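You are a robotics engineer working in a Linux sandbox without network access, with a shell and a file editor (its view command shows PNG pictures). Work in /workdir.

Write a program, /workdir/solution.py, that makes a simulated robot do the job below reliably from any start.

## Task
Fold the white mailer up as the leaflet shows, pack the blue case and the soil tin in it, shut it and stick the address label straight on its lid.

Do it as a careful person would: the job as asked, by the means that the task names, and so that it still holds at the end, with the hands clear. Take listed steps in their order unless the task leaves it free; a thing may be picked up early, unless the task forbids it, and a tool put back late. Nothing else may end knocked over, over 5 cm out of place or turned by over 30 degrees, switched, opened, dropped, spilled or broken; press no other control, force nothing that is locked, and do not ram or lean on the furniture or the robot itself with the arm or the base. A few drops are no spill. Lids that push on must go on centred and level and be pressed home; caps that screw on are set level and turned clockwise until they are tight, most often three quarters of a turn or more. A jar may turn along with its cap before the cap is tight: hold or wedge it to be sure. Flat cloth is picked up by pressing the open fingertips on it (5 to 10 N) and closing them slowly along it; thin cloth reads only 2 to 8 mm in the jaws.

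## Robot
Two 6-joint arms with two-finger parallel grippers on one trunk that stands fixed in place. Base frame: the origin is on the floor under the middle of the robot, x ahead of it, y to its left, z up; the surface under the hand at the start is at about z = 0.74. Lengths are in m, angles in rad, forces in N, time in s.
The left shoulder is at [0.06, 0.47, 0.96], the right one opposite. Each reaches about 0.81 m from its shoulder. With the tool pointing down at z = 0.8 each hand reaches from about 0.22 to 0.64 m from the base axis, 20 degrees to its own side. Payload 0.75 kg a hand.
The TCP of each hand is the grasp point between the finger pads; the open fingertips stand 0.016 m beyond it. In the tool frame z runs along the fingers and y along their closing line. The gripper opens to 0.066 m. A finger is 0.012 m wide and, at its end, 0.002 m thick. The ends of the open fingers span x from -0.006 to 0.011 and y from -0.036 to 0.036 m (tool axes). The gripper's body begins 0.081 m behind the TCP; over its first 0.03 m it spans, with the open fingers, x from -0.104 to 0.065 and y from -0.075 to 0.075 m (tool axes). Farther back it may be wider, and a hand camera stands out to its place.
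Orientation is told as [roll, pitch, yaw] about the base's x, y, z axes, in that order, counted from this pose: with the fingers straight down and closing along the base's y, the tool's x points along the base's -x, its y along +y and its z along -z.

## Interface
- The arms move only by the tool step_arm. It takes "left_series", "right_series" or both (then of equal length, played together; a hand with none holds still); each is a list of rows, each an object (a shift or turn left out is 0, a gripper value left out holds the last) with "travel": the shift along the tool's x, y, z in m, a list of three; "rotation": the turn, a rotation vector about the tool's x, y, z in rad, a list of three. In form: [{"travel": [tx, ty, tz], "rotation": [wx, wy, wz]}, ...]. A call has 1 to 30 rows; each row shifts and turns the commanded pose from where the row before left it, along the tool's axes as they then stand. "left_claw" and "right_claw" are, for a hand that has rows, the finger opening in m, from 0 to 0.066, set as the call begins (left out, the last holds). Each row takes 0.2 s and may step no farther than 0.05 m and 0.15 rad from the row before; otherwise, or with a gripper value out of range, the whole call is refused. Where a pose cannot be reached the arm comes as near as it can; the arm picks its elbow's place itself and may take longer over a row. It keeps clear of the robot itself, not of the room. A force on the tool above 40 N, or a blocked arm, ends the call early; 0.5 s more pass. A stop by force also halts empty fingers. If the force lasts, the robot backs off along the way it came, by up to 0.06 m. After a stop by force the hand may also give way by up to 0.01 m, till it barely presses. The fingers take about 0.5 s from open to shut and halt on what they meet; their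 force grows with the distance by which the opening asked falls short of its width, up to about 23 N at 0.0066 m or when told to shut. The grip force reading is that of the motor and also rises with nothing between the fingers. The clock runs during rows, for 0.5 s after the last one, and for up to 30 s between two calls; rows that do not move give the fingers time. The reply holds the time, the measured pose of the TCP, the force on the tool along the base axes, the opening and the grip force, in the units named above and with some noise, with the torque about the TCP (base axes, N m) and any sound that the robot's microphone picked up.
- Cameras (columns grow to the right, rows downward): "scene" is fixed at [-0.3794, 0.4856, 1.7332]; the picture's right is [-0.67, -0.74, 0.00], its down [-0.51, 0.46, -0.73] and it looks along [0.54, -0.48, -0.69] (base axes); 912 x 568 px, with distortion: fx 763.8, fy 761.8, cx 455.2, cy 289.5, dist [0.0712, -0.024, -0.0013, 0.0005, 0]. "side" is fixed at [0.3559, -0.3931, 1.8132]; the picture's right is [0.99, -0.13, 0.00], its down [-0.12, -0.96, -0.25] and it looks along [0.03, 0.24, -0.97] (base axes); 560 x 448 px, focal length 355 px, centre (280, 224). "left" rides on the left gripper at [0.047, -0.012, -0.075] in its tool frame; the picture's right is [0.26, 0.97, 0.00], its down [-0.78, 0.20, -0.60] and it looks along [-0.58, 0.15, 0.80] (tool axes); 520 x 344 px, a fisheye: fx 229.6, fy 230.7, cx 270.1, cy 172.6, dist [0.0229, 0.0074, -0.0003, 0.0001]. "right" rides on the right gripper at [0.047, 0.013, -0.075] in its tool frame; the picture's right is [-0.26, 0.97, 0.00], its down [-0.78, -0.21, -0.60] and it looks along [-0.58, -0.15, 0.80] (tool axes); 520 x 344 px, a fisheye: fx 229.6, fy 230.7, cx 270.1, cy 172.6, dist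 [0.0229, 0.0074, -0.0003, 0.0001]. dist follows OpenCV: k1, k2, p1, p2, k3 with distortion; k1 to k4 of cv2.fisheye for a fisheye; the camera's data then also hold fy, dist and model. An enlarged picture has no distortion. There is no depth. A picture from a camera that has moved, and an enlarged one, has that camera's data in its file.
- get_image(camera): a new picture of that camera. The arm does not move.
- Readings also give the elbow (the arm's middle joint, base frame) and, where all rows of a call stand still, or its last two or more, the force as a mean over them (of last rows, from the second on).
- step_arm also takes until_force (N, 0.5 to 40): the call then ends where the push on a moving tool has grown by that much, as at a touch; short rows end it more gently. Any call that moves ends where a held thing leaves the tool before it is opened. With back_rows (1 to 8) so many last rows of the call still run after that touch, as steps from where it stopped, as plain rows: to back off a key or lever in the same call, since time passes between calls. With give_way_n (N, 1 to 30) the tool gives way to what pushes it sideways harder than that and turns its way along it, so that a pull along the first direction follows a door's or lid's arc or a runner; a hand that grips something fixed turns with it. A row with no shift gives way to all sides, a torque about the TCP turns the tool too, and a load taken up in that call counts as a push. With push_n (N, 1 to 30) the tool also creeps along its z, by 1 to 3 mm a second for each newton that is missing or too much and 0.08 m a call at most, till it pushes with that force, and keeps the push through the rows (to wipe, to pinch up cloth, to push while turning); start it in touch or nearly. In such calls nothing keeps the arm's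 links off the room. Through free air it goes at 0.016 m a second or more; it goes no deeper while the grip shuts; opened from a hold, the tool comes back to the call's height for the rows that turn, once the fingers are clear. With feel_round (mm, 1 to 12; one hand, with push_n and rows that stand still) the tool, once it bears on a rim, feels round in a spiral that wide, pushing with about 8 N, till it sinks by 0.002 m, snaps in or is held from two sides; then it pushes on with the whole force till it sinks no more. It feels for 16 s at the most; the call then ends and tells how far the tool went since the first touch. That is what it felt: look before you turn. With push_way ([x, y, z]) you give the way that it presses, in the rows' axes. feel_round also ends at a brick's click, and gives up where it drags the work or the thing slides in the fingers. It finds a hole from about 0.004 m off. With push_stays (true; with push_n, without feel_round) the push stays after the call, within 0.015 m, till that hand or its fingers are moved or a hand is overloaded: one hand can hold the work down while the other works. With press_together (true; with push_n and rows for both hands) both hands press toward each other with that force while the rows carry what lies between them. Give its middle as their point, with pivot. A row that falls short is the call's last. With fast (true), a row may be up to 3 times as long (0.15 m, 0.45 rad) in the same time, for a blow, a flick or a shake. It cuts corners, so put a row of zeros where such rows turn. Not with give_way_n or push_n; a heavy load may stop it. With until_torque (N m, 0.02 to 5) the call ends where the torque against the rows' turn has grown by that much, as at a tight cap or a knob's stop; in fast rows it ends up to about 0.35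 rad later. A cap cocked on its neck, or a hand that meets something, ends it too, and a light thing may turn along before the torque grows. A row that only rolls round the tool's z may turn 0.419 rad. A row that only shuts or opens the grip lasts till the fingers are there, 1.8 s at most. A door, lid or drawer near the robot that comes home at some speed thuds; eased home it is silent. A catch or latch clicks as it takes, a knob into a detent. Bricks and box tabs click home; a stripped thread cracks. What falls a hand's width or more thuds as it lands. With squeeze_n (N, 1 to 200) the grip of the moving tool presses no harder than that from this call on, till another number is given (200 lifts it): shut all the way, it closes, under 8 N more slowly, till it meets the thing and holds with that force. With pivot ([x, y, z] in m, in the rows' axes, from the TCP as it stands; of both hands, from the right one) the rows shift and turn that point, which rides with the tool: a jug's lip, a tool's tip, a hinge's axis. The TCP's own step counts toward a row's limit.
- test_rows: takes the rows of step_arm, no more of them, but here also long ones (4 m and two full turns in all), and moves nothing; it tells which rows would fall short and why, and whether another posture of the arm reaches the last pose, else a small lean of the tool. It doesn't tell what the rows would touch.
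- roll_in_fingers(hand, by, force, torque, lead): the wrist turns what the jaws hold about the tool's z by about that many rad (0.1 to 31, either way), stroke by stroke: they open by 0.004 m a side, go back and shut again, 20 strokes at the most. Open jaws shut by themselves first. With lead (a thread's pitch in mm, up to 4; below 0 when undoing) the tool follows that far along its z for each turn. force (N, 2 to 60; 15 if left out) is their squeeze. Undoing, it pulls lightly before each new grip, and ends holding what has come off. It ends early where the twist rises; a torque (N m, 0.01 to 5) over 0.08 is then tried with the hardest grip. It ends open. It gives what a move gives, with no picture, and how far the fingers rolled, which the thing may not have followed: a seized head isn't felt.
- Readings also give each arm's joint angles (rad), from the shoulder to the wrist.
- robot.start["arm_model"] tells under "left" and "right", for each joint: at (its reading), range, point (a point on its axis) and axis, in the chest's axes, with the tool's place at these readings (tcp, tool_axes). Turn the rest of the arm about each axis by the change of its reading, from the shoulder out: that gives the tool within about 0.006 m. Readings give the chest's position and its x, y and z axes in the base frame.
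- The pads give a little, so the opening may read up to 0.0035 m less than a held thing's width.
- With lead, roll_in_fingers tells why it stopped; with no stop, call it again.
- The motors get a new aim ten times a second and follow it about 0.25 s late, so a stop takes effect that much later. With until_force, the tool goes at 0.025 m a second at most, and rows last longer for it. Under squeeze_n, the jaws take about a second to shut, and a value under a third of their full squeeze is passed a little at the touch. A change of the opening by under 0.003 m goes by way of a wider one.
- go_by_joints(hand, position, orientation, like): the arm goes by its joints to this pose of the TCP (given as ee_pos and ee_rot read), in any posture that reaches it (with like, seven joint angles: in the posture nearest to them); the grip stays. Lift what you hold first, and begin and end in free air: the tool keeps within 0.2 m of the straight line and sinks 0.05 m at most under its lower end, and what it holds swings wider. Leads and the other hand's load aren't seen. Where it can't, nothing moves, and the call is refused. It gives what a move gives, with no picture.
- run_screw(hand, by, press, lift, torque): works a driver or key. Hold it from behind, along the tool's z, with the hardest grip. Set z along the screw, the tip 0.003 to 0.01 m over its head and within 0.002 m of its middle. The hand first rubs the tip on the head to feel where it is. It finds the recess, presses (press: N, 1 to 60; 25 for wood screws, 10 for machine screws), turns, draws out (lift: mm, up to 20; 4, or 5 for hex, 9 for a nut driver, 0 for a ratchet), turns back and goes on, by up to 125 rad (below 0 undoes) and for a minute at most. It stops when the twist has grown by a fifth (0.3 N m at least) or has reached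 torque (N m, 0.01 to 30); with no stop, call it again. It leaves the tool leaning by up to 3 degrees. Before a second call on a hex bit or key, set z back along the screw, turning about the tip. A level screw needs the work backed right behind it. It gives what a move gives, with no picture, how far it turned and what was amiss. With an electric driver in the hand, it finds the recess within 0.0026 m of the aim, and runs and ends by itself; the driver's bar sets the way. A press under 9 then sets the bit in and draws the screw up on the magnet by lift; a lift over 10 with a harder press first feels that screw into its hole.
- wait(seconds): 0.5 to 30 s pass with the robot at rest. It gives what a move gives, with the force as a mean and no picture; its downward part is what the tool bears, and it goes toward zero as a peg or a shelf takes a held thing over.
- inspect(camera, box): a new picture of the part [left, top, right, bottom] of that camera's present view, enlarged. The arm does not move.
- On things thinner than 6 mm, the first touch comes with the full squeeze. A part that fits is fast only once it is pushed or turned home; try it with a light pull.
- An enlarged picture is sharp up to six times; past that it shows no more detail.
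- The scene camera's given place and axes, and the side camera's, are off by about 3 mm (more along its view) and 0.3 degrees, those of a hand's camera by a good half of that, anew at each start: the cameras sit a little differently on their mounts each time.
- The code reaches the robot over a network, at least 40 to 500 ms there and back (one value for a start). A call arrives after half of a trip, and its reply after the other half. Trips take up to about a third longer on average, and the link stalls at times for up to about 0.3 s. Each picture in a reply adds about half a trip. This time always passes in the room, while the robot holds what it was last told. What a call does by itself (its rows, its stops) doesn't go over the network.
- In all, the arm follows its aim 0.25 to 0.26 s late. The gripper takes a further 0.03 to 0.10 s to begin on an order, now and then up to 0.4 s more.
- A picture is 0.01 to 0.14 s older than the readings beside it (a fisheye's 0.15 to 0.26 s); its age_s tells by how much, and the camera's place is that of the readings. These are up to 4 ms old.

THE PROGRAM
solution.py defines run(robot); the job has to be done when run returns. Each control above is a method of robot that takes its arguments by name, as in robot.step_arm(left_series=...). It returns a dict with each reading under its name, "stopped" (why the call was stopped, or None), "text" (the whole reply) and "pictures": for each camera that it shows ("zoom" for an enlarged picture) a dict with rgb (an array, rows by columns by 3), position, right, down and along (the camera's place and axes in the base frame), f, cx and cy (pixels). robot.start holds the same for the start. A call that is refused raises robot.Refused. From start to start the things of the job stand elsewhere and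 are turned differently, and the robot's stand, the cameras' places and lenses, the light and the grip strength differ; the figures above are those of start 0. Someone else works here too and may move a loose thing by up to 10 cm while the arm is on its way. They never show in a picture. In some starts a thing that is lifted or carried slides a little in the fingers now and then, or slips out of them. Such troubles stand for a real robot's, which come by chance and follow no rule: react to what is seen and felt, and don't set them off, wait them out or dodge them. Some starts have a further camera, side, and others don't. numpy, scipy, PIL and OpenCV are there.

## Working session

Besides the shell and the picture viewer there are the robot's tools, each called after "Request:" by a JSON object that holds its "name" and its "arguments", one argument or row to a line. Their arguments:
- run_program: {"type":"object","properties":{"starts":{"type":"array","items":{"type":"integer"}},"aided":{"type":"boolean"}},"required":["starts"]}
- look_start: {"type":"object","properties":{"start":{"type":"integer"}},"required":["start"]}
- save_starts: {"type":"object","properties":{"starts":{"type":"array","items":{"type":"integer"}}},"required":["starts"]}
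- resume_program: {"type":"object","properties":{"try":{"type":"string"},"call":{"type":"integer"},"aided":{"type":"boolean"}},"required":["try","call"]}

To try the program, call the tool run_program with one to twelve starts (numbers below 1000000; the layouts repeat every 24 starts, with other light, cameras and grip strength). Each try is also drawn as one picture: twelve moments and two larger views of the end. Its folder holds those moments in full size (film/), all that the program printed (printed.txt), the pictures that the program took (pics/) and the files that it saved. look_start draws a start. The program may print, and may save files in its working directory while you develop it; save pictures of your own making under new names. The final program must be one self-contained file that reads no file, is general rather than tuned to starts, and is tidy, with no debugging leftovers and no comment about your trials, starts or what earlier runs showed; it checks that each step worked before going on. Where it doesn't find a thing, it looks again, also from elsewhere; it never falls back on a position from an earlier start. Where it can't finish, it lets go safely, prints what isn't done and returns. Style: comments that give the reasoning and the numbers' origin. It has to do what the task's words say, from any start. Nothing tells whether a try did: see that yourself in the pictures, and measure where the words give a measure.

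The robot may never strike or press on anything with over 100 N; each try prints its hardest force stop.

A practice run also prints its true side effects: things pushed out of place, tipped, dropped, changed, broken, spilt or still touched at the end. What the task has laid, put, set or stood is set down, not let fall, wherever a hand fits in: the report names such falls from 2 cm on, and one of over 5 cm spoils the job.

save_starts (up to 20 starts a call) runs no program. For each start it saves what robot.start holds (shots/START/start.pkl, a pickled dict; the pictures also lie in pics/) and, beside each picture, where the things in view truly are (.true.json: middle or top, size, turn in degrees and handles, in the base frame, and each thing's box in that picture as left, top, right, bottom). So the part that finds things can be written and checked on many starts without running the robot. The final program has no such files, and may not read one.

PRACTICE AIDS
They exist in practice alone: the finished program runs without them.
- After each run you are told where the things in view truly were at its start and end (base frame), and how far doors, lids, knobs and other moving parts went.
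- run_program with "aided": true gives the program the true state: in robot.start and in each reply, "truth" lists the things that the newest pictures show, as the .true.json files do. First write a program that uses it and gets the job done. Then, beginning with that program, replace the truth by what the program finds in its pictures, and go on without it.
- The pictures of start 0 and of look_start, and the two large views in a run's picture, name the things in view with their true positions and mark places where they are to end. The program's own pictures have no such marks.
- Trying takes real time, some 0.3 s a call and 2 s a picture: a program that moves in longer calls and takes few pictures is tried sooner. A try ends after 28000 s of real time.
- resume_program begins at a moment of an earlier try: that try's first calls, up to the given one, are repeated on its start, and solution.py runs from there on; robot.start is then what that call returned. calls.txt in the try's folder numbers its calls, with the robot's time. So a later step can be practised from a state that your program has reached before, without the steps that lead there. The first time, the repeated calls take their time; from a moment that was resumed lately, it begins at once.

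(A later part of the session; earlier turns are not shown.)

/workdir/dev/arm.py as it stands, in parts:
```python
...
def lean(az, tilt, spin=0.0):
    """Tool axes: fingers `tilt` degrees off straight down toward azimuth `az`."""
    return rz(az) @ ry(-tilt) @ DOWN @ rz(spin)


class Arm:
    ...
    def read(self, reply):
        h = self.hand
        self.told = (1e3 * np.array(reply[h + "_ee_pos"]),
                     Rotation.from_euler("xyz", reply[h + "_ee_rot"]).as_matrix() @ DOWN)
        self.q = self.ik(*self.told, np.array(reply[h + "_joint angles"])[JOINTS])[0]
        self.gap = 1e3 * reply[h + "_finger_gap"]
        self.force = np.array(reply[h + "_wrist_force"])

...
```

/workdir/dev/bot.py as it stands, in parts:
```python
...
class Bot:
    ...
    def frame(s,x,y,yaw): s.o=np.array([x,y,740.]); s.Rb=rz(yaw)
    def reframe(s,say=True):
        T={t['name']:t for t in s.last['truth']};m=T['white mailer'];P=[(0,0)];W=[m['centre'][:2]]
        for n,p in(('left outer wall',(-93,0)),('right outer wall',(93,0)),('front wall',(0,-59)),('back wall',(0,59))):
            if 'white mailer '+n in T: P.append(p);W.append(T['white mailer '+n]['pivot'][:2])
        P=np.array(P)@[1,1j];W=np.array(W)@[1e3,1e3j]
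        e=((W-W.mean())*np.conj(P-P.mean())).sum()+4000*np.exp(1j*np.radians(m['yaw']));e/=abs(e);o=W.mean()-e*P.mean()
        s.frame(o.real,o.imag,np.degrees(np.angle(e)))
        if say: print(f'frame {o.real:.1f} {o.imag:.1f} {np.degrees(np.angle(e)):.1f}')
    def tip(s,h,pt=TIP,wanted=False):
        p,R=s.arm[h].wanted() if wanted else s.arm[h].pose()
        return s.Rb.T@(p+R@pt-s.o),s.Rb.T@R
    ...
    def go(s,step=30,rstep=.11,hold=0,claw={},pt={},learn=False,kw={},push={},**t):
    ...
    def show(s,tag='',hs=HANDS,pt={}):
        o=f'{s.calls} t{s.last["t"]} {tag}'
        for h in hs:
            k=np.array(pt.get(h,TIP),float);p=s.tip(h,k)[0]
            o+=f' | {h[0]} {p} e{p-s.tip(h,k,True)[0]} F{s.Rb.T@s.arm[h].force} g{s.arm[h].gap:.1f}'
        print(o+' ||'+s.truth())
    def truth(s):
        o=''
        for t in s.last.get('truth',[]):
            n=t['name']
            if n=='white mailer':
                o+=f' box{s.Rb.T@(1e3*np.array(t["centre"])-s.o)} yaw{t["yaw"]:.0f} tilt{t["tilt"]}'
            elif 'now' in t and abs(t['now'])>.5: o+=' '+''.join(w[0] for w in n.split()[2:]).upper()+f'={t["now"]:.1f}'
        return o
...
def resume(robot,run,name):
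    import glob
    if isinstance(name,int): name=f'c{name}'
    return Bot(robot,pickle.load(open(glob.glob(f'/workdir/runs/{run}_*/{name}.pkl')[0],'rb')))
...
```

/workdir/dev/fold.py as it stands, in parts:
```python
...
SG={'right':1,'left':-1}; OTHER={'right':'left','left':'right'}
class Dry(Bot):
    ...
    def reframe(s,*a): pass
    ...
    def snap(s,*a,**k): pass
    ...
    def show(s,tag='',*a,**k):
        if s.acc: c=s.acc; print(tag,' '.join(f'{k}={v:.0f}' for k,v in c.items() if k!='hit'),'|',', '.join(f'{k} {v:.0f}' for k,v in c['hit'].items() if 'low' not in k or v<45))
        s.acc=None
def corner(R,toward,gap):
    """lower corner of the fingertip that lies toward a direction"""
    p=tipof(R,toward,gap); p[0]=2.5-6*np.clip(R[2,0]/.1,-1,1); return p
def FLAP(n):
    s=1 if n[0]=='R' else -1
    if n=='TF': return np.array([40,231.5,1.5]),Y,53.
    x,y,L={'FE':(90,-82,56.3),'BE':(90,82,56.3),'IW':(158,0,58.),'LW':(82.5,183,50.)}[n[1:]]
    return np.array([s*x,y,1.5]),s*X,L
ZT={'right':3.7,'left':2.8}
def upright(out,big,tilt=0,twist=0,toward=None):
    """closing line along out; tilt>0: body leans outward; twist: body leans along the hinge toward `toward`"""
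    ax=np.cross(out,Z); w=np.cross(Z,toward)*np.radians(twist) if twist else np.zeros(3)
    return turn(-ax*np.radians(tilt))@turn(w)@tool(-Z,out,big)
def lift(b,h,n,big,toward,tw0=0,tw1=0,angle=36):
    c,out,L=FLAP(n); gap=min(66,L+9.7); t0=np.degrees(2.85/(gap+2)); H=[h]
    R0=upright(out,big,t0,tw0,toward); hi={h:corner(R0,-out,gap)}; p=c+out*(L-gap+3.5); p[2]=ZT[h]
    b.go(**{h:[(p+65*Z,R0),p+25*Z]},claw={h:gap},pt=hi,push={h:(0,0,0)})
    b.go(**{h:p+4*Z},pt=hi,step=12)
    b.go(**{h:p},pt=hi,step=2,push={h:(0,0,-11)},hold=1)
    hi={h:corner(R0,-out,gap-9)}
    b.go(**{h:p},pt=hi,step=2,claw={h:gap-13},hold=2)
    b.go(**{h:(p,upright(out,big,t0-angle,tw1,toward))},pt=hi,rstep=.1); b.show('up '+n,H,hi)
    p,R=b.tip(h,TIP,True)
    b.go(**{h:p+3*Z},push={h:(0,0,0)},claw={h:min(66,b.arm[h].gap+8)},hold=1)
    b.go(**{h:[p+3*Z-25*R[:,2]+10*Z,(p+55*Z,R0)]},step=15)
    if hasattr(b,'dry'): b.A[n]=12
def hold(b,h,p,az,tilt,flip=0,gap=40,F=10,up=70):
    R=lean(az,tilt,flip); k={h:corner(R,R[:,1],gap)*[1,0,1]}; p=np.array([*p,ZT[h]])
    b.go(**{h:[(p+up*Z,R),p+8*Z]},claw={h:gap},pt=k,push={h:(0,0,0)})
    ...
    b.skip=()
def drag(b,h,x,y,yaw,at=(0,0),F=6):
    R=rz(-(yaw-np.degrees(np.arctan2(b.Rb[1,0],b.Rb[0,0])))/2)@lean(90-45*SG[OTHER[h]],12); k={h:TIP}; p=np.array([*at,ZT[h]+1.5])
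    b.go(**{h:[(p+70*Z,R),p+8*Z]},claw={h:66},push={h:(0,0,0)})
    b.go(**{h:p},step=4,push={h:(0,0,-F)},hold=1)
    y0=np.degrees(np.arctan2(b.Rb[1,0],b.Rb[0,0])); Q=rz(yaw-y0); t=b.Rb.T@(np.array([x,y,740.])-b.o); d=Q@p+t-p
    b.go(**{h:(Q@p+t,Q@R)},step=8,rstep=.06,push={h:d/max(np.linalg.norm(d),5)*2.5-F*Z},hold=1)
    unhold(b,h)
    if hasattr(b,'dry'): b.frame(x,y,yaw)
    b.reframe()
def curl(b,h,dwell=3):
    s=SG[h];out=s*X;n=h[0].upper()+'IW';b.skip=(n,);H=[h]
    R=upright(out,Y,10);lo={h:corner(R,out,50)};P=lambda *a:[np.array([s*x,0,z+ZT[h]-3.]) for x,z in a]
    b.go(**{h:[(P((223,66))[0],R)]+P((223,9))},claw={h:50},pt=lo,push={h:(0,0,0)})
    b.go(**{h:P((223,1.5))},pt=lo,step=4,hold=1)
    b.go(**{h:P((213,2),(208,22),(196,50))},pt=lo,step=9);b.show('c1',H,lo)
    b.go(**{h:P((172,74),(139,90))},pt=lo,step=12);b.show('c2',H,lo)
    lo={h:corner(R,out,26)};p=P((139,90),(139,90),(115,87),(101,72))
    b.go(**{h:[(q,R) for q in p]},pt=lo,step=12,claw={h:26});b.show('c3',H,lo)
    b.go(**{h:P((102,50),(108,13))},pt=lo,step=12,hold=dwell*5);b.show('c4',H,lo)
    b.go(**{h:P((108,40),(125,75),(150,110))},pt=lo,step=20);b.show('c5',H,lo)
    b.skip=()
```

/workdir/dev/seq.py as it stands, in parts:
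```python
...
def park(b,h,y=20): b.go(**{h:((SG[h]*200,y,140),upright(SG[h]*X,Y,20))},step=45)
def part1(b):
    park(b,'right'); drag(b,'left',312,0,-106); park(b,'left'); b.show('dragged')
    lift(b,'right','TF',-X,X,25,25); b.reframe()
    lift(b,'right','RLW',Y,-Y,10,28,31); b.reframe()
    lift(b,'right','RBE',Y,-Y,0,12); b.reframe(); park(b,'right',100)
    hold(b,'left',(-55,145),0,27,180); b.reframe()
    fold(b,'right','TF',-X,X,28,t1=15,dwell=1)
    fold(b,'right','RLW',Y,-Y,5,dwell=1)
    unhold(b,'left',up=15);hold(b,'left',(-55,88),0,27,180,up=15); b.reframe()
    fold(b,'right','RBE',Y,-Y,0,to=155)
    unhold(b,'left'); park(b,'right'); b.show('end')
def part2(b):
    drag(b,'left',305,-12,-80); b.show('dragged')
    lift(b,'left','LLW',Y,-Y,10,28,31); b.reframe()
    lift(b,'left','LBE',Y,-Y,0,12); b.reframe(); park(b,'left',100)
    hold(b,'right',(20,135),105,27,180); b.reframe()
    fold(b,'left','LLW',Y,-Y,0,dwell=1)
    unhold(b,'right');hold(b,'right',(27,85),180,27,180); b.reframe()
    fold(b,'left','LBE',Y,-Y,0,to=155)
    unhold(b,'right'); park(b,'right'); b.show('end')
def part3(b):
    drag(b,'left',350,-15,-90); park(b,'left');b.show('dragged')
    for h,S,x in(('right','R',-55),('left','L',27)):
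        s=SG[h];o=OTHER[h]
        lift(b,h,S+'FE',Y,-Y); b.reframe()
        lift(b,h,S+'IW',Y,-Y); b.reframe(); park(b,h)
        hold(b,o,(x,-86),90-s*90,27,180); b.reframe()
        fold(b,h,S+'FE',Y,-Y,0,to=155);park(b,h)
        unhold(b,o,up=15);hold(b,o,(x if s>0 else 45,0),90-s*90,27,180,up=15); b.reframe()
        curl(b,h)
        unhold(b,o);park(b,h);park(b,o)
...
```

```bash
cd /workdir/dev; sed -i "s/hold(b,'right',(20,135),105,27,180)/hold(b,'right',(25,150),180,27,180)/; s/fold(b,'left','LLW',Y,-Y,0,dwell=1)/fold(b,'left','LLW',Y,-Y,0,dwell=1,t1=33)/; s/unhold(b,'right');hold(b,'right',(27,85),180,27,180)/unhold(b,'right',up=15);hold(b,'right',(27,85),180,27,180,up=15)/" seq.py; python seq.py | tail -22
```

```text
up LLW hh=99 el=52 w5=48 w6=69 x=238 | l low 42
up LBE hh=99 el=50 w5=46 w6=71 x=289 | l low 45
fold LLW hh=23 el=49 w5=35 w6=110 x=217 | 
fold LBE hh=19 el=60 w5=30 w6=106 x=294 | 
end hh=26 el=80 w5=30 w6=107 x=295 | 
dragged hh=78 el=69 w5=34 w6=42 x=220 | 
up RFE hh=99 el=76 w5=37 w6=70 x=204 | 
up RIW hh=99 el=71 w5=38 w6=70 x=204 | 
fold RFE hh=45 el=79 w5=19 w6=123 x=188 | 
c1 hh=51 el=97 w5=20 w6=110 x=188 | 
c2 hh=99 el=101 w5=42 w6=41 x=286 | 
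c3 hh=83 el=96 w5=49 w6=43 x=286 | 
c4 hh=67 el=97 w5=40 w6=43 x=286 | 
c5 hh=70 el=99 w5=42 w6=41 x=286 | 
up LFE hh=99 el=65 w5=29 w6=117 x=204 | 
up LIW hh=99 el=60 w5=40 w6=70 x=204 | 
fold LFE hh=19 el=70 w5=19 w6=122 x=188 | 
c1 hh=26 el=101 w5=20 w6=110 x=188 | 
c2 hh=99 el=95 w5=43 w6=44 x=286 | 
c3 hh=74 el=90 w5=50 w6=46 x=286 | 
c4 hh=57 el=90 w5=42 w6=46 x=286 | 
c5 hh=60 el=92 w5=44 w6=45 x=286 | 
```

Request:
{"name": "run_program", "arguments": {
  "starts": [14],
  "aided": true
}}

```text
start 14: the program ran to its end; ended at 11 s after 6 calls; force stops 0; side effects: none; picture: runs/032_start14/film.png
truly, at the start (base frame, m): white mailer middle [0.324, 0.005, 0.741], turned -89.0 degrees; blue case middle [0.468, -0.297, 0.757], turned 19.0 degrees; white mailer inside top [0.328, 0.005, 0.743], turned -89.0 degrees; soil tin middle [0.494, -0.37, 0.757], turned 19.0 degrees; address label middle [0.312, 0.359, 0.815], turned -76.0 degrees; white mailer left outer wall middle [0.322, 0.127, 0.741], turned to -0.0 degrees (shut 90.0, open 0.0); white mailer left back ear middle [0.409, 0.122, 0.741], turned to 0.0 degrees (shut 90.0, open 0.0); white mailer back wall middle [0.412, 0.006, 0.741], turned to -0.0 degrees (shut 90.0, open 0.0); white mailer left wall top middle [0.322, 0.16, 0.741], turned to 0.0 degrees (shut 90.0, open 0.0); white mailer left front ear middle [0.235, 0.12, 0.741], turned to -0.0 degrees (shut 90.0, open 0.0); white mailer front wall middle [0.236, 0.003, 0.741], turned to 0.0 degrees (shut 90.0, open 0.0); white mailer left inner wall middle [0.321, 0.191, 0.741], turned to 0.0 degrees (shut 90.0, open 0.0); white mailer left lid wing middle [0.498, 0.111, 0.741], turned to 0.0 degrees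 (shut 90.0, open 0.0); white mailer lid middle [0.498, 0.007, 0.741], turned to -0.0 degrees (shut 90.0, open 0.0); white mailer right outer wall middle [0.325, -0.118, 0.741], turned to -0.0 degrees (shut 90.0, open 0.0); white mailer right back ear middle [0.412, -0.11, 0.741], turned to 0.0 degrees (shut 90.0, open 0.0)
truly, at the end (base frame, m): white mailer middle [0.32, 0.004, 0.742], turned -90.0 degrees; blue case middle [0.468, -0.297, 0.757], turned 19.0 degrees; white mailer inside top [0.324, 0.004, 0.743], turned -90.0 degrees; soil tin middle [0.494, -0.37, 0.757], turned 19.0 degrees; address label middle [0.312, 0.359, 0.815], turned -76.0 degrees; white mailer left inner wall middle [0.321, 0.191, 0.742], turned to -0.0 degrees (shut 90.0, open 0.0); white mailer right inner wall middle [0.319, -0.183, 0.742], turned to -0.0 degrees (shut 90.0, open 0.0); white mailer left wall top middle [0.321, 0.159, 0.742], turned to -0.0 degrees (shut 90.0, open 0.0); white mailer right wall top middle [0.319, -0.151, 0.742], turned to -0.0 degrees (shut 90.0, open 0.0); white mailer left outer wall middle [0.32, 0.127, 0.742], turned to -0.0 degrees (shut 90.0, open 0.0); white mailer right outer wall middle [0.319, -0.118, 0.742], turned to 0.0 degrees (shut 90.0, open 0.0); white mailer right back ear middle [0.406, -0.112, 0.742], turned to 0.0 degrees (shut 90.0, open 0.0); white mailer left back ear middle [0.407, 0.12, 0.742], turned to 0.0 degrees (shut 90.0, open 0.0); label feeder middle [0.352, 0.368, 0.777], turned -76.0 degrees; white mailer left front ear middle [0.234, 0.121, 0.742], turned to 0.0 degrees (shut 90.0, open 0.0); white mailer right front ear middle [0.233, -0.112, 0.742], turned to 0.0 degrees (shut 90.0, open 0.0)
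truly, parts that move: white mailer left outer wall turns from 90 (shut) to 0 (open) degrees: -0 at the start, -0 to -0 on the way, -0 at the end; white mailer left back ear turns from 90 (shut) to 0 (open) degrees: 0 at the start, 0 to 0 on the way, 0 at the end; white mailer back wall turns from 90 (shut) to 0 (open) degrees: -0 at the start, -0 to -0 on the way, -0 at the end; white mailer left wall top turns from 90 (shut) to 0 (open) degrees: 0 at the start, 0 to 0 on the way, -0 at the end; white mailer left front ear turns from 90 (shut) to 0 (open) degrees: -0 at the start, -0 to -0 on the way, 0 at the end; white mailer front wall turns from 90 (shut) to 0 (open) degrees: 0 at the start, 0 to 0.1 on the way, 0.1 at the end; white mailer left inner wall turns from 90 (shut) to 0 (open) degrees: 0 at the start, 0 to 0 on the way, -0 at the end; white mailer left lid wing turns from 90 (shut) to 0 (open) degrees: 0 at the start, 0 to 0 on the way, 0 at the end
frame 319.8 4.0 -90.2
6 t11.0 dragged | l [-199.6   19.2  139.5] e[ 0.4 -0.8 -0.5] F[ 1.6  1.6 -0.8] g66.0 | r [200.7  27.3 138.6] e[ 2.1 -0.3 -1.4] F[ 0.2 -0.4  0.5] g66.0 || box[-0.   0.2  2. ] yaw-90 tilt0
MISS right 46 [ 50.7 245.3  89.6]
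```

```bash
cd /workdir/dev; python - <<'E'
s=open('fold.py').read()
a=s.index('def drag(');e=s.index('def curl(')
s=s[:a]+'''def drag(b,x,y,yaw,d=65,F=5):
    y0=np.degrees(np.arctan2(b.Rb[1,0],b.Rb[0,0])); Q=rz(yaw-y0); t=b.Rb.T@(np.array([x,y,740.])-b.o)
    R={h:lean(90+SG[h]*90,17,180) for h in HANDS}; k={h:corner(R[h],R[h][:,1],24)*[1,0,1] for h in HANDS}
    if abs(yaw-y0)>.1: pass
    p={h:np.array([SG[h]*d,0,ZT[h]]) for h in HANDS}; D={h:Q@p[h]+t-p[h] for h in HANDS}
    b.go(**{h:[(p[h]+75*Z+SG[h]*15*X,R[h]),p[h]+8*Z] for h in HANDS},claw={h:24 for h in HANDS},push={h:(0,0,0) for h in HANDS},pt=k)
    b.go(**p,step=4,push={h:(0,0,-F) for h in HANDS},hold=1,pt=k)
    b.go(**{h:(p[h]+D[h],Q@R[h]) for h in HANDS},step=8,rstep=.06,push={h:D[h]/max(np.linalg.norm(D[h]),5)*2-F*Z for h in HANDS},hold=1,pt=k)
    b.go(**{h:[p[h]+D[h]+10*Z,p[h]+D[h]+75*Z+SG[h]*15*X] for h in HANDS},push={h:(0,0,0) for h in HANDS},pt=k)
    if hasattr(b,'dry'): b.frame(x,y,yaw)
    b.reframe()
'''+s[e:]
open('fold.py','w').write(s)
s=open('seq.py').read()
s=s.replace("drag(b,'left',","drag(b,").replace("park(b,'right'); drag","parks(b); drag").replace("park(b,'left'); b.show('dragged')","parks(b); b.show('dragged')").replace("-80); b.show","-80); park(b,'right'); b.show").replace("park(b,'left');b.show('dragged')","parks(b);b.show('dragged')")
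s=s.replace("def part1","def parks(b,y=20): b.go(**{h:((SG[h]*200,y,140),upright(SG[h]*X,Y,20)) for h in HANDS},step=45)\ndef part1")
open('seq.py','w').write(s)
E
python seq.py | grep -E "dragged|MISS"
```

```text
dragged hh=47 el=78 w5=25 w6=157 x=198 | 
dragged hh=45 el=76 w5=25 w6=157 x=195 | r fp-RBE -1
dragged hh=47 el=92 w5=27 w6=149 x=208 | l fm-LBE -1, r fp-RBE 0
```

Request:
{"name": "run_program", "arguments": {
  "starts": [14],
  "aided": true
}}

```text
start 14: the program ran to its end; ended at 15 s after 6 calls; force stops 0; side effects: none; picture: runs/033_start14/film.png
truly, at the start (base frame, m): white mailer middle [0.324, 0.005, 0.741], turned -89.0 degrees; blue case middle [0.468, -0.297, 0.757], turned 19.0 degrees; white mailer inside top [0.328, 0.005, 0.743], turned -89.0 degrees; soil tin middle [0.494, -0.37, 0.757], turned 19.0 degrees; address label middle [0.312, 0.359, 0.815], turned -76.0 degrees; white mailer left outer wall middle [0.322, 0.127, 0.741], turned to -0.0 degrees (shut 90.0, open 0.0); white mailer left back ear middle [0.409, 0.122, 0.741], turned to 0.0 degrees (shut 90.0, open 0.0); white mailer back wall middle [0.412, 0.006, 0.741], turned to -0.0 degrees (shut 90.0, open 0.0); white mailer left wall top middle [0.322, 0.16, 0.741], turned to 0.0 degrees (shut 90.0, open 0.0); white mailer left front ear middle [0.235, 0.12, 0.741], turned to -0.0 degrees (shut 90.0, open 0.0); white mailer front wall middle [0.236, 0.003, 0.741], turned to 0.0 degrees (shut 90.0, open 0.0); white mailer left inner wall middle [0.321, 0.191, 0.741], turned to 0.0 degrees (shut 90.0, open 0.0); white mailer left lid wing middle [0.498, 0.111, 0.741], turned to 0.0 degrees (shut 90.0, open 0.0); white mailer lid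 middle [0.498, 0.007, 0.741], turned to -0.0 degrees (shut 90.0, open 0.0); white mailer right outer wall middle [0.325, -0.118, 0.741], turned to -0.0 degrees (shut 90.0, open 0.0); white mailer right back ear middle [0.412, -0.11, 0.741], turned to 0.0 degrees (shut 90.0, open 0.0)
truly, at the end (base frame, m): white mailer middle [0.321, 0.002, 0.741], turned -91.0 degrees; blue case middle [0.468, -0.297, 0.757], turned 19.0 degrees; white mailer inside top [0.325, 0.002, 0.743], turned -91.0 degrees; soil tin middle [0.494, -0.37, 0.757], turned 19.0 degrees; address label middle [0.312, 0.359, 0.815], turned -76.0 degrees; white mailer left inner wall middle [0.325, 0.189, 0.742], turned to -0.0 degrees (shut 90.0, open 0.0); white mailer right inner wall middle [0.317, -0.184, 0.742], turned to -0.0 degrees (shut 90.0, open 0.0); white mailer left wall top middle [0.324, 0.157, 0.742], turned to -0.0 degrees (shut 90.0, open 0.0); white mailer right wall top middle [0.318, -0.153, 0.742], turned to -0.0 degrees (shut 90.0, open 0.0); white mailer left outer wall middle [0.324, 0.125, 0.742], turned to 0.1 degrees (shut 90.0, open 0.0); white mailer right outer wall middle [0.318, -0.12, 0.742], turned to 0.0 degrees (shut 90.0, open 0.0); white mailer right back ear middle [0.405, -0.116, 0.742], turned to 0.0 degrees (shut 90.0, open 0.0); white mailer left back ear middle [0.41, 0.116, 0.742], turned to 0.0 degrees (shut 90.0, open 0.0); label feeder middle [0.352, 0.368, 0.777], turned -76.0 degrees; white mailer left front ear middle [0.237, 0.12, 0.742], turned to 0.0 degrees (shut 90.0, open 0.0); white mailer right front ear middle [0.232, -0.112, 0.742], turned to 0.0 degrees (shut 90.0, open 0.0)
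truly, parts that move: white mailer left outer wall turns from 90 (shut) to 0 (open) degrees: -0 at the start, -0 to 0.1 on the way, 0.1 at the end; white mailer left back ear turns from 90 (shut) to 0 (open) degrees: 0 at the start, 0 to 0 on the way, 0 at the end; white mailer back wall turns from 90 (shut) to 0 (open) degrees: -0 at the start, -0 to -0 on the way, 0 at the end; white mailer left wall top turns from 90 (shut) to 0 (open) degrees: 0 at the start, 0 to 0 on the way, -0 at the end; white mailer left front ear turns from 90 (shut) to 0 (open) degrees: -0 at the start, -0 to -0 on the way, 0 at the end; white mailer front wall turns from 90 (shut) to 0 (open) degrees: 0 at the start, 0 to 0.1 on the way, 0.1 at the end; white mailer left inner wall turns from 90 (shut) to 0 (open) degrees: 0 at the start, 0 to 0 on the way, -0 at the end; white mailer left lid wing turns from 90 (shut) to 0 (open) degrees: 0 at the start, 0 to 0 on the way, 0 at the end
frame 321.0 2.4 -91.3
6 t15.1 dragged | l [-199.9   19.6  141.8] e[ 0.1 -0.4  1.8] F[ 2.   1.9 -0.2] g24.2 | r [198.6  21.6 141.5] e[-1.4  1.6  1.5] F[-0.9  0.2 -2.1] g24.2 || box[0.4 0.  1. ] yaw-91 tilt0
MISS right 102 [ 50.8 244.9  89.6]
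```

```bash
cd /workdir/dev; python - <<'E'
s=open('fold.py').read()
s=s.replace("def drag(b,x,y,yaw,d=65,F=5)","def drag(b,x,y,yaw,d=138,F=5)").replace("R={h:lean(90+SG[h]*90,17,180) for h in HANDS}","R={h:lean(90+SG[h]*60,10) for h in HANDS}").replace("5)*2-F*Z for h in HANDS},hold=1,pt=k)","5)*3-F*Z for h in HANDS},hold=1,pt=k); b.show('drag',pt=k)")
open('fold.py','w').write(s)
E
python seq.py | grep -E "drag|MISS"
```

```text
drag hh=78 el=78 w5=27 w6=51 x=195 | 
dragged hh=81 el=102 w5=29 w6=50 x=195 | 
drag hh=74 el=74 w5=27 w6=95 x=191 | 
dragged hh=81 el=110 w5=30 w6=27 x=200 | 
drag hh=80 el=102 w5=28 w6=30 x=197 | 
dragged hh=81 el=102 w5=32 w6=23 x=263 | 
```

Request:
{"name": "run_program", "arguments": {
  "starts": [14],
  "aided": true
}}

```text
start 14: the program ran to its end; ended at 64 s after 31 calls; force stops 0; side effects: post box lid is still touched; picture: runs/034_start14/film.png
truly, at the start (base frame, m): white mailer middle [0.324, 0.005, 0.741], turned -89.0 degrees; blue case middle [0.468, -0.297, 0.757], turned 19.0 degrees; white mailer inside top [0.328, 0.005, 0.743], turned -89.0 degrees; soil tin middle [0.494, -0.37, 0.757], turned 19.0 degrees; address label middle [0.312, 0.359, 0.815], turned -76.0 degrees; white mailer left outer wall middle [0.322, 0.127, 0.741], turned to -0.0 degrees (shut 90.0, open 0.0); white mailer left back ear middle [0.409, 0.122, 0.741], turned to 0.0 degrees (shut 90.0, open 0.0); white mailer back wall middle [0.412, 0.006, 0.741], turned to -0.0 degrees (shut 90.0, open 0.0); white mailer left wall top middle [0.322, 0.16, 0.741], turned to 0.0 degrees (shut 90.0, open 0.0); white mailer left front ear middle [0.235, 0.12, 0.741], turned to -0.0 degrees (shut 90.0, open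 0.0); white mailer front wall middle [0.236, 0.003, 0.741], turned to 0.0 degrees (shut 90.0, open 0.0); white mailer left inner wall middle [0.321, 0.191, 0.741], turned to 0.0 degrees (shut 90.0, open 0.0); white mailer left lid wing middle [0.498, 0.111, 0.741], turned to 0.0 degrees (shut 90.0, open 0.0); white mailer lid middle [0.498, 0.007, 0.741], turned to -0.0 degrees (shut 90.0, open 0.0); white mailer right outer wall middle [0.325, -0.118, 0.741], turned to -0.0 degrees (shut 90.0, open 0.0); white mailer right back ear middle [0.412, -0.11, 0.741], turned to 0.0 degrees (shut 90.0, open 0.0)
truly, at the end (base frame, m): white mailer middle [0.318, 0.002, 0.742], turned -102.0 degrees; blue case middle [0.468, -0.297, 0.757], turned 19.0 degrees; white mailer inside top [0.322, 0.002, 0.743], turned -102.0 degrees; soil tin middle [0.494, -0.37, 0.757], turned 19.0 degrees; address label middle [0.312, 0.359, 0.815], turned -76.0 degrees; white mailer tuck flap middle [0.57, -0.05, 0.742], turned to 0.3 degrees (shut 90.0, open 0.0); white mailer left lid wing middle [0.511, 0.067, 0.742], turned to 0.3 degrees (shut 90.0, open 0.0); white mailer lid middle [0.489, -0.033, 0.741], turned to 0.1 degrees (shut 90.0, open 0.0); white mailer left back ear middle [0.427, 0.098, 0.742], turned to 0.1 degrees (shut 90.0, open 0.0); white mailer back wall middle [0.404, -0.016, 0.741], turned to -0.1 degrees (shut 90.0, open 0.0); white mailer right lid wing middle [0.469, -0.134, 0.745], turned to 9.6 degrees (shut 90.0, open 0.0); white mailer left outer wall middle [0.343, 0.122, 0.741], turned to 0.0 degrees (shut 90.0, open 0.0); white mailer left wall top middle [0.35, 0.154, 0.742], turned to 0.4 degrees (shut 90.0, open 0.0); white mailer right back ear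 middle [0.379, -0.128, 0.747], turned to 13.0 degrees (shut 90.0, open 0.0); white mailer left inner wall middle [0.357, 0.185, 0.742], turned to -0.0 degrees (shut 90.0, open 0.0); white mailer right outer wall middle [0.293, -0.117, 0.742], turned to 0.1 degrees (shut 90.0, open 0.0)
truly, parts that move: white mailer left outer wall turns from 90 (shut) to 0 (open) degrees: -0 at the start, -0.1 to -0 on the way, 0 at the end; white mailer left back ear turns from 90 (shut) to 0 (open) degrees: 0 at the start, 0 to 0.1 on the way, 0.1 at the end; white mailer back wall turns from 90 (shut) to 0 (open) degrees: -0 at the start, -0.1 to 0.1 on the way, -0.1 at the end; white mailer left wall top turns from 90 (shut) to 0 (open) degrees: 0 at the start, 0 to 0.5 on the way, 0.4 at the end; white mailer left front ear turns from 90 (shut) to 0 (open) degrees: -0 at the start, -0 to 0.1 on the way, 0.1 at the end; white mailer front wall turns from 90 (shut) to 0 (open) degrees: 0 at the start, 0 to 0 on the way, 0 at the end; white mailer left inner wall turns from 90 (shut) to 0 (open) degrees: 0 at the start, 0 to 0 on the way, -0 at the end; white mailer left lid wing turns from 90 (shut) to 0 (open) degrees: 0 at the start, 0 to 0.3 on the way, 0.3 at the end
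4 t8.8 drag | l [-125.    27.3    2.8] e[ 2.3 -0.5 -0. ] F[-1.9 -4.7  5.7] g24.4 | r [138.  -51.2   4. ] e[1.1 0.8 0.3] F[-2.   3.7  3.3] g23.9 || box[ 5.9 -7.1  1. ] yaw-101 tilt0
frame 317.0 -0.7 -101.1
6 t13.2 dragged | l [-198.9   18.9  140.2] e[ 1.1 -1.1  0.2] F[ 1.5  2.8 -0.3] g24.2 | r [201.1  19.6 140.7] e[ 1.1 -0.4  0.7] F[-3.   1.6 -1. ] g24.2 || box[0.3 0.  2. ] yaw-101 tilt0
11 t23.6 up TF | r [ 41.7 226.4   2.7] e[ 1.7  1.1 -1. ] F[-2.9  3.  10.9] g47.8 || box[-0.6 -0.2  2. ] yaw-102 tilt0
frame 314.3 0.5 -102.1
18 t37.3 up RLW | r [ 78.4 185.    3.3] e[ 2.1  2.  -0.4] F[ 6.3 -1.1 19.2] g48.6 || box[-0.6  0.6  2. ] yaw-102 tilt0 RLW=31.6
frame 315.6 1.3 -102.0
25 t48.8 up RBE | r [84.9 84.1  4.4] e[1.1 2.1 0.7] F[ 5.3 -0.8 19.9] g54.6 || box[0.2 0.5 2. ] yaw-102 tilt0 RBE=37.7 RLW=9.6
frame 317.1 3.8 -101.7
frame 318.1 3.0 -101.8
MISS right 3 [ 40.  269.   28.3]
```

```bash
cd /workdir/dev; python - <<'E'
s=open('fold.py').read()
s=s.replace("def drag(b,x,y,yaw,d=138,F=5):\n","""def drag(b,x,y,yaw):
    for k in range(3):
        y0=np.degrees(np.arctan2(b.Rb[1,0],b.Rb[0,0])); g=1 if hasattr(b,'dry') else 1.25
        if abs(yaw-y0)<2 and np.hypot(x-b.o[0],y-b.o[1])<7: return
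        drag1(b,b.o[0]+g*(x-b.o[0]),b.o[1]+g*(y-b.o[1]),y0+g*(yaw-y0))
def drag1(b,x,y,yaw,d=138,F=5):
""")
s=s.replace("def lift(b,h,n,big,toward,tw0=0,tw1=0,angle=36):\n    c,out,L=FLAP(n); gap=min(66,L+9.7); t0=np.degrees(2.85/(gap+2)); H=[h]","""def lift(b,h,n,*a):
    for dt in(0,1,-1,2):
        if lift1(b,h,n,*a,dt=dt): return
        b.reframe()
    raise SystemExit
def lift1(b,h,n,big,toward,tw0=0,tw1=0,angle=36,dt=0):
    c,out,L=FLAP(n); gap=min(66,L+9.7); t0=np.degrees(2.85/(gap+2))+dt; H=[h]""")
s=s.replace("b.show('up '+n,H,hi)\n","b.show('up '+n,H,hi); ok=b.arm[h].gap>gap-12.2 or hasattr(b,'dry')\n").replace("b.A[n]=12\n","b.A[n]=12\n    return ok\n").replace("[40,231.5,1.5]","[48,231.5,1.5]")
open('fold.py','w').write(s)
s=open('seq.py').read()
s=s.replace("312,0,-106","310,-12,-106").replace("'TF',-X,X,25,25","'TF',-X,X,10,10").replace("305,-12,-80","303,-8,-79")
open('seq.py','w').write(s)
E
python seq.py | cut -c1-60| head -16;  python seq.py | grep MISS
```

```text
drag hh=78 el=78 w5=26 w6=51 x=193 | 
dragged hh=81 el=100 w5=27 w6=48 x=193 | 
up TF hh=99 el=45 w5=33 w6=45 x=218 | 
up RLW hh=99 el=49 w5=34 w6=75 x=364 | r low 42
up RBE hh=99 el=62 w5=42 w6=75 x=287 | 
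fold TF hh=55 el=48 w5=41 w6=106 x=274 | 
fold RLW hh=32 el=63 w5=29 w6=65 x=378 | 
fold RBE hh=36 el=49 w5=25 w6=103 x=281 | 
end hh=51 el=71 w5=25 w6=103 x=197 | 
drag hh=73 el=72 w5=26 w6=97 x=189 | 
dragged hh=81 el=110 w5=29 w6=28 x=196 | 
up LLW hh=99 el=55 w5=39 w6=70 x=221 | l low 42
up LBE hh=99 el=53 w5=45 w6=72 x=286 | l low 45
fold LLW hh=23 el=52 w5=33 w6=110 x=283 | 
fold LBE hh=19 el=58 w5=29 w6=107 x=289 | 
end hh=26 el=79 w5=29 w6=107 x=290 | 
```

Request:
{"name": "run_program", "arguments": {
  "starts": [14],
  "aided": true
}}

```text
start 14: the program ran to its end; ended at 60 s after 34 calls; force stops 0; side effects: none; picture: runs/035_start14/film.png
truly, at the start (base frame, m): white mailer middle [0.324, 0.005, 0.741], turned -89.0 degrees; blue case middle [0.468, -0.297, 0.757], turned 19.0 degrees; white mailer inside top [0.328, 0.005, 0.743], turned -89.0 degrees; soil tin middle [0.494, -0.37, 0.757], turned 19.0 degrees; address label middle [0.312, 0.359, 0.815], turned -76.0 degrees; white mailer left outer wall middle [0.322, 0.127, 0.741], turned to -0.0 degrees (shut 90.0, open 0.0); white mailer left back ear middle [0.409, 0.122, 0.741], turned to 0.0 degrees (shut 90.0, open 0.0); white mailer back wall middle [0.412, 0.006, 0.741], turned to -0.0 degrees (shut 90.0, open 0.0); white mailer left wall top middle [0.322, 0.16, 0.741], turned to 0.0 degrees (shut 90.0, open 0.0); white mailer left front ear middle [0.235, 0.12, 0.741], turned to -0.0 degrees (shut 90.0, open 0.0); white mailer front wall middle [0.236, 0.003, 0.741], turned to 0.0 degrees (shut 90.0, open 0.0); white mailer left inner wall middle [0.321, 0.191, 0.741], turned to 0.0 degrees (shut 90.0, open 0.0); white mailer left lid wing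 middle [0.498, 0.111, 0.741], turned to 0.0 degrees (shut 90.0, open 0.0); white mailer lid middle [0.498, 0.007, 0.741], turned to -0.0 degrees (shut 90.0, open 0.0); white mailer right outer wall middle [0.325, -0.118, 0.741], turned to -0.0 degrees (shut 90.0, open 0.0); white mailer right back ear middle [0.412, -0.11, 0.741], turned to 0.0 degrees (shut 90.0, open 0.0)
truly, at the end (base frame, m): white mailer middle [0.293, -0.007, 0.742], turned -106.0 degrees; blue case middle [0.468, -0.297, 0.757], turned 19.0 degrees; white mailer inside top [0.297, -0.008, 0.743], turned -106.0 degrees; soil tin middle [0.494, -0.37, 0.757], turned 19.0 degrees; address label middle [0.312, 0.359, 0.815], turned -76.0 degrees; white mailer tuck flap middle [0.539, -0.079, 0.747], turned to 13.0 degrees (shut 90.0, open 0.0); white mailer lid middle [0.461, -0.056, 0.742], turned to 0.0 degrees (shut 90.0, open 0.0); white mailer right lid wing middle [0.433, -0.155, 0.742], turned to 0.7 degrees (shut 90.0, open 0.0); white mailer left inner wall middle [0.346, 0.173, 0.742], turned to -0.1 degrees (shut 90.0, open 0.0); white mailer left wall top middle [0.337, 0.142, 0.742], turned to 0.3 degrees (shut 90.0, open 0.0); white mailer left outer wall middle [0.328, 0.111, 0.742], turned to 0.1 degrees (shut 90.0, open 0.0); white mailer left back ear middle [0.409, 0.08, 0.742], turned to 0.1 degrees (shut 90.0, open 0.0); white mailer left lid wing middle [0.491, 0.043, 0.742], turned to 0.5 degrees (shut 90.0, open 0.0); white mailer back wall middle [0.378, -0.031, 0.742], turned to -0.0 degrees (shut 90.0, open 0.0); white mailer right back ear middle [0.344, -0.142, 0.742], turned to 0.1 degrees (shut 90.0, open 0.0); white mailer left front ear middle [0.243, 0.129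, 0.742], turned to 0.0 degrees (shut 90.0, open 0.0)
truly, parts that move: white mailer left outer wall turns from 90 (shut) to 0 (open) degrees: -0 at the start, -0 to 0.1 on the way, 0.1 at the end; white mailer left back ear turns from 90 (shut) to 0 (open) degrees: 0 at the start, 0 to 0.1 on the way, 0.1 at the end; white mailer back wall turns from 90 (shut) to 0 (open) degrees: -0 at the start, -0.1 to -0 on the way, -0 at the end; white mailer left wall top turns from 90 (shut) to 0 (open) degrees: 0 at the start, 0 to 0.5 on the way, 0.3 at the end; white mailer left front ear turns from 90 (shut) to 0 (open) degrees: -0 at the start, -0 to -0 on the way, 0 at the end; white mailer front wall turns from 90 (shut) to 0 (open) degrees: 0 at the start, 0 to 0 on the way, 0 at the end; white mailer left inner wall turns from 90 (shut) to 0 (open) degrees: 0 at the start, -0.1 to 0 on the way, -0.1 at the end; white mailer left lid wing turns from 90 (shut) to 0 (open) degrees: 0 at the start, 0 to 0.5 on the way, 0.5 at the end
4 t9.2 drag | l [-104.8   31.5    2.9] e[ 3.1 -0.1  0.1] F[-2.6 -4.5  5.1] g24.2 | r [150.9 -66.3   3.8] e[1.  1.  0.1] F[-2.3  3.5  3.2] g24.2 || box[ 18.8 -14.3   1. ] yaw-105 tilt0
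frame 309.3 -13.9 -105.1
6 t13.5 dragged | l [-199.7   19.3  139.9] e[ 0.3 -0.7 -0.1] F[ 1.4  3.1 -0.1] g24.2 | r [200.7  20.  141.2] e[ 0.7 -0.   1.2] F[-2.9  1.3 -1.1] g24.2 || box[ 0.2 -0.2  2. ] yaw-105 tilt0
11 t23.6 up TF | r [ 50.8 227.6   2. ] e[ 2.8  2.3 -1.7] F[-2.6  2.6 12.4] g47.8 || box[-1.1  0.5  2. ] yaw-105 tilt0 TF=1.0
frame 307.0 -11.8 -105.7
18 t34.3 up TF | r [ 51.1 230.7   1.7] e[ 3.1  5.4 -2. ] F[-4.2  4.5 10.4] g48.1 || box[0.1 0.  2. ] yaw-106 tilt0 TF=2.3
frame 300.2 -9.7 -106.0
25 t45.0 up TF | r [ 50.7 229.6   2.7] e[ 2.7  4.3 -1. ] F[-4.   3.8 11.7] g50.4 || box[-0.6 -0.4  2. ] yaw-106 tilt0 TF=36.8 RLW=0.7
frame 297.2 -7.7 -106.0
32 t56.2 up TF | r [ 50.  229.    2.2] e[ 2.   3.7 -1.5] F[-4.   5.4  9.6] g48.1 || box[ 0.3 -0.1  2. ] yaw-106 tilt0 TF=13.0 RLW=0.7
frame 293.2 -6.7 -106.0
```

```bash
cd /workdir/dev; python - <<'E'
s=open('fold.py').read()
old=s[s.index("    b.go(**{h:p+4*Z},pt=hi,step=12)"):s.index("    hi={h:corner(R0,-out,gap-9)}")]
new="""    Ra=upright(out,big,t0+3,tw0,toward);Rb=upright(out,big,t0-3,tw0,toward);lo=corner(R0,out,gap)
    b.go(**{h:(p+7*Z,Ra)},pt=hi,step=12)
    b.go(**{h:p+3*Z},pt=hi,step=2,push={h:(0,0,-9)},hold=1); zo=b.tip(h,corner(R0,out,b.arm[h].gap))[0][2]
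    b.go(**{h:(p,Rb)},pt=hi,rstep=.04,hold=1); zi=b.tip(h,corner(R0,-out,b.arm[h].gap))[0][2]
    e=np.degrees((zi-zo-3)/(gap+2))
    if hasattr(b,'dry'): e=0
    else: print(f'  zo {zo:.1f} zi {zi:.1f} e {e:.1f}');p[2]=zi-.3
    t0+=e-.4
    b.go(**{h:(p,upright(out,big,t0,tw0,toward))},pt=hi,rstep=.04,push={h:(0,0,-11)},hold=1)
"""
s=s.replace(old,new).replace("for dt in(0,1,-1,2)","for dt in(0,-.7,.7,-1.4)").replace("gap-12.2","gap-12.6")
open('fold.py','w').write(s)
s=open('bot.py').read()
s=s.replace("        print(o+' ||'+s.truth())","        print((o+' ||'+s.truth()).replace('  ',' ').replace('[ ','['))")
s=s.replace("""o+=f' box{s.Rb.T@(1e3*np.array(t["centre"])-s.o)} yaw{t["yaw"]:.0f} tilt{t["tilt"]}'""","""o+=f' box{(s.Rb.T@(1e3*np.array(t["centre"])-s.o)).round().astype(int)}{t["yaw"]:.0f}'+(f' tilt{t["tilt"]}' if t['tilt'] else '')""").replace("""f'={t["now"]:.1f}'""","""f'={t["now"]:.0f}'""").replace("def reframe(s,say=True)","def reframe(s,say=False)")
s=s.replace("""o+=f' | {h[0]} {p} e{p-s.tip(h,k,True)[0]} F{s.Rb.T@s.arm[h].force} g{s.arm[h].gap:.1f}'""","""o+=f' | {h[0]} {p.round().astype(int)} e{(p-s.tip(h,k,True)[0]).round().astype(int)} F{(s.Rb.T@s.arm[h].force).round().astype(int)} g{s.arm[h].gap:.1f}'""")
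open('bot.py','w').write(s)
E
python seq.py | grep MISS; cd ..; cat > solution.py <<'E'
from sys import path; path.insert(0,'/workdir/dev')
from seq import *
def run(robot):
    b=resume(robot,'035',6)
    part1(b);b.snap(size=260);part2(b);b.snap(size=260);part3(b);b.snap(size=260)
E
```

```text
(no output)
```

Request:
{"name": "resume_program", "arguments": {
  "try": "035_start14",
  "call": 6,
  "aided": true
}}

```text
start 14: the program ran to its end; ended at 413 s after 220 calls; force stops 0; side effects: none; picture: runs/036_start14/film.png
truly, at the start (base frame, m): white mailer middle [0.324, 0.005, 0.741], turned -89.0 degrees; blue case middle [0.468, -0.297, 0.757], turned 19.0 degrees; white mailer inside top [0.328, 0.005, 0.743], turned -89.0 degrees; soil tin middle [0.494, -0.37, 0.757], turned 19.0 degrees; address label middle [0.312, 0.359, 0.815], turned -76.0 degrees; white mailer left outer wall middle [0.322, 0.127, 0.741], turned to -0.0 degrees (shut 90.0, open 0.0); white mailer left back ear middle [0.409, 0.122, 0.741], turned to 0.0 degrees (shut 90.0, open 0.0); white mailer back wall middle [0.412, 0.006, 0.741], turned to -0.0 degrees (shut 90.0, open 0.0); white mailer left wall top middle [0.322, 0.16, 0.741], turned to 0.0 degrees (shut 90.0, open 0.0); white mailer left front ear middle [0.235, 0.12, 0.741], turned to -0.0 degrees (shut 90.0, open 0.0); white mailer front wall middle [0.236, 0.003, 0.741], turned to 0.0 degrees (shut 90.0, open 0.0); white mailer left inner wall middle [0.321, 0.191, 0.741], turned to 0.0 degrees (shut 90.0, open 0.0); white mailer left lid wing middle [0.498, 0.111, 0.741], turned to 0.0 degrees (shut 90.0, open 0.0); white mailer lid middle [0.498, 0.007, 0.741], turned to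 -0.0 degrees (shut 90.0, open 0.0); white mailer right outer wall middle [0.325, -0.118, 0.741], turned to -0.0 degrees (shut 90.0, open 0.0); white mailer right back ear middle [0.412, -0.11, 0.741], turned to 0.0 degrees (shut 90.0, open 0.0)
truly, at the end (base frame, m): white mailer middle [0.373, -0.014, 0.742], turned -92.0 degrees; blue case middle [0.468, -0.297, 0.757], turned 19.0 degrees; white mailer inside top [0.377, -0.014, 0.743], turned -92.0 degrees; soil tin middle [0.494, -0.37, 0.757], turned 19.0 degrees; address label middle [0.312, 0.359, 0.815], turned -76.0 degrees; white mailer left front ear middle [0.289, 0.101, 0.753], turned to 27.1 degrees (shut 90.0, open 0.0); white mailer right inner wall middle [0.368, -0.178, 0.802], turned to 14.0 degrees (shut 90.0, open 0.0); white mailer left outer wall middle [0.376, 0.108, 0.742], turned to 0.1 degrees (shut 90.0, open 0.0); white mailer left wall top middle [0.377, 0.14, 0.742], turned to 0.4 degrees (shut 90.0, open 0.0); white mailer right wall top middle [0.369, -0.157, 0.778], turned to 1.0 degrees (shut 90.0, open 0.0); white mailer front wall middle [0.285, -0.012, 0.742], turned to 0.0 degrees (shut 90.0, open 0.0); white mailer left inner wall middle [0.378, 0.172, 0.742], turned to -0.1 degrees (shut 90.0, open 0.0); white mailer right outer wall middle [0.37, -0.131, 0.759], turned to 36.1 degrees (shut 90.0, open 0.0); white mailer left back ear middle [0.462, 0.078, 0.767], turned to 79.8 degrees (shut 90.0, open 0.0); white mailer right back ear middle [0.457, -0.111, 0.767], turned to 79.6 degrees (shut 90.0, open 0.0); white mailer right front ear middle [0.284, -0.106, 0.767], turned to 80.0 degrees (shut 90.0, open 0.0)
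truly, parts that move: white mailer left outer wall turns from 90 (shut) to 0 (open) degrees: -0 at the start, -0.1 to 0.2 on the way, 0.1 at the end; white mailer left back ear turns from 90 (shut) to 0 (open) degrees: 0 at the start, 0 to 157 on the way, 79.8 at the end; white mailer back wall turns from 90 (shut) to 0 (open) degrees: -0 at the start, -0.2 to 0.1 on the way, 0.1 at the end; white mailer left wall top turns from 90 (shut) to 0 (open) degrees: 0 at the start, 0 to 0.6 on the way, 0.4 at the end; white mailer left front ear turns from 90 (shut) to 0 (open) degrees: -0 at the start, -0 to 58.9 on the way, 27.1 at the end; white mailer front wall turns from 90 (shut) to 0 (open) degrees: 0 at the start, 0 to 0.1 on the way, 0 at the end; white mailer left inner wall turns from 90 (shut) to 0 (open) degrees: 0 at the start, -0.1 to 0 on the way, -0.1 at the end; white mailer left lid wing turns from 90 (shut) to 0 (open) degrees: 0 at the start, 0 to 172 on the way, 92.6 at the end
[0 1 2] g25.5 || box[0 1 2]-82 LLW=172 TF=89 RLW=93 RBE=80 LBE=14
119 t228.6 fold LBE | l [-45 81 23] e[2 -1 1] F[0 1 2] g26.0 || box[-1 1 2]-82 LBE=157 RBE=80 LLW=93 RLW=93 TF=89
122 t236.0 end | l [-97 81 82] e[-1 -1 0] F[1 1 -1] g25.7 | r [200 20 140] e[0 0 0] F[-1 2 -1] g40.6 || box[-1 1 2]-82 LBE=80 LLW=93 RBE=80
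126 t243.9 drag | l [-130  68  3] e[0 2 0] F[-2 -4 6] g23.9 | r [146 23  4] e[5 5 0] F[0 -3 6] g25.0 || box[4 35 2]-87 LBE=80 RBE=80
130 t249.7 drag | l [-137  9  3] e[0 2 0] F[-2 -3 5] g23.9 | r [140 -13  4] e[1 1 0] F[-1 5 4] g24.4 || box[3 -1 1]-90 RWT=1 LBE=80 RBE=80
132 t253.8 dragged | l [-200  19 141] e[0 -1 1] F[2 3 0] g23.9 | r [201 20 140] e[1 0 0] F[-2 3 0] g24.4 || box[0 0 2]-90 RWT=1 LBE=80 RBE=80
  zo 1.1 zi 3.8 e -0.2
139 t264.9 up RFE | r [86 -80  2] e[2 2 -1] F[4 0 15] g50.7 || box[-1 2 2]-90 RWT=1 RBE=80 LBE=80
  zo 1.1 zi 4.0 e -0.1
148 t278.7 up RFE | r [85 -81  3] e[1 1 -1] F[7 -1 15] g51.2 || box[-1 1 2]-91 RWT=1 RBE=80 LBE=80
  zo 1.0 zi 3.9 e -0.0
157 t292.3 up RFE | r [87 -80  4] e[3 2 0] F[7 -1 18] g54.1 || box[0 1 2]-91 RFE=38 RWT=1 RBE=80 LBE=80
  zo 1.0 zi 3.8 e -0.2
166 t306.4 up RIW | r [154  0  4] e[1 0 0] F[5 -2 16] g53.8 || box[-2 3 2]-92 RIW=34 RWT=2 RFE=13 RBE=80 LBE=80
175 t326.6 fold RFE | r [47 -81 22] e[0 1 0] F[0 0 2] g26.0 || box[1 1 2]-92 RFE=158 RIW=11 LBE=80 RBE=80
183 t339.9 c1 | r [197  2 51] e[1 2 0] F[1 1 -3] g50.2 || box[0 0 1]-92 RIW=24 RWT=8 ROW=14 LBE=80 RBE=80
184 t341.9 c2 | r [142  3 93] e[3 3 2] F[3 -1 2] g50.2 || box[1 1 1]-92 RIW=32 RWT=13 ROW=45 LBE=80 RBE=80
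185 t343.9 c3 | r [102  4 75] e[1 4 2] F[5 -2 3] g26.3 || box[1 1 1]-92 RIW=18 RWT=4 ROW=83 LBE=80 RBE=80 RFE=81
186 t348.9 c4 | r [106  4 31] e[-2 4 17] F[10 -9 27] g27.8 || box[1 1 1]-91 ROW=73 RIW=17 RBE=80 LBE=80 RFE=81
187 t350.9 c5 | r [149  2 111] e[-1 2 0] F[-3 3 0] g26.0 || box[1 1 1]-91 RIW=14 RWT=1 LBE=80 ROW=40 RBE=80
  zo 0.1 zi 3.0 e -0.1
197 t368.2 up LFE | l [-88 -82  2] e[-4 0 -1] F[-7 -4 17] g53.0 || box[0 1 2]-92 LFE=37 RIW=14 RWT=1 LBE=80 ROW=39 RBE=80 RFE=80
  zo -0.1 zi 3.2 e 0.3
206 t381.9 up LFE | l [-87 -83  2] e[-4 -1 -1] F[-9 -4 18] g52.8 || box[-1 0 2]-92 LFE=52 RIW=14 RWT=1 ROW=38 LBE=80 RBE=80 RFE=80
  zo 0.1 zi 3.4 e 0.2
215 t395.5 up LFE | l [-87 -81  1] e[-3 1 -2] F[-8 -3 16] g50.4 || box[-3 0 2]-92 LFE=59 RIW=14 RWT=1 ROW=37 LBE=80 RBE=80 RFE=80
  zo 0.0 zi 3.2 e 0.1
224 t409.1 up LFE | l [-88 -81  1] e[-4 1 -2] F[-9 -4 17] g50.7 || box[-3 0 2]-92 LFE=58 RIW=14 RWT=1 ROW=36 LBE=80 RBE=80 RFE=80
```

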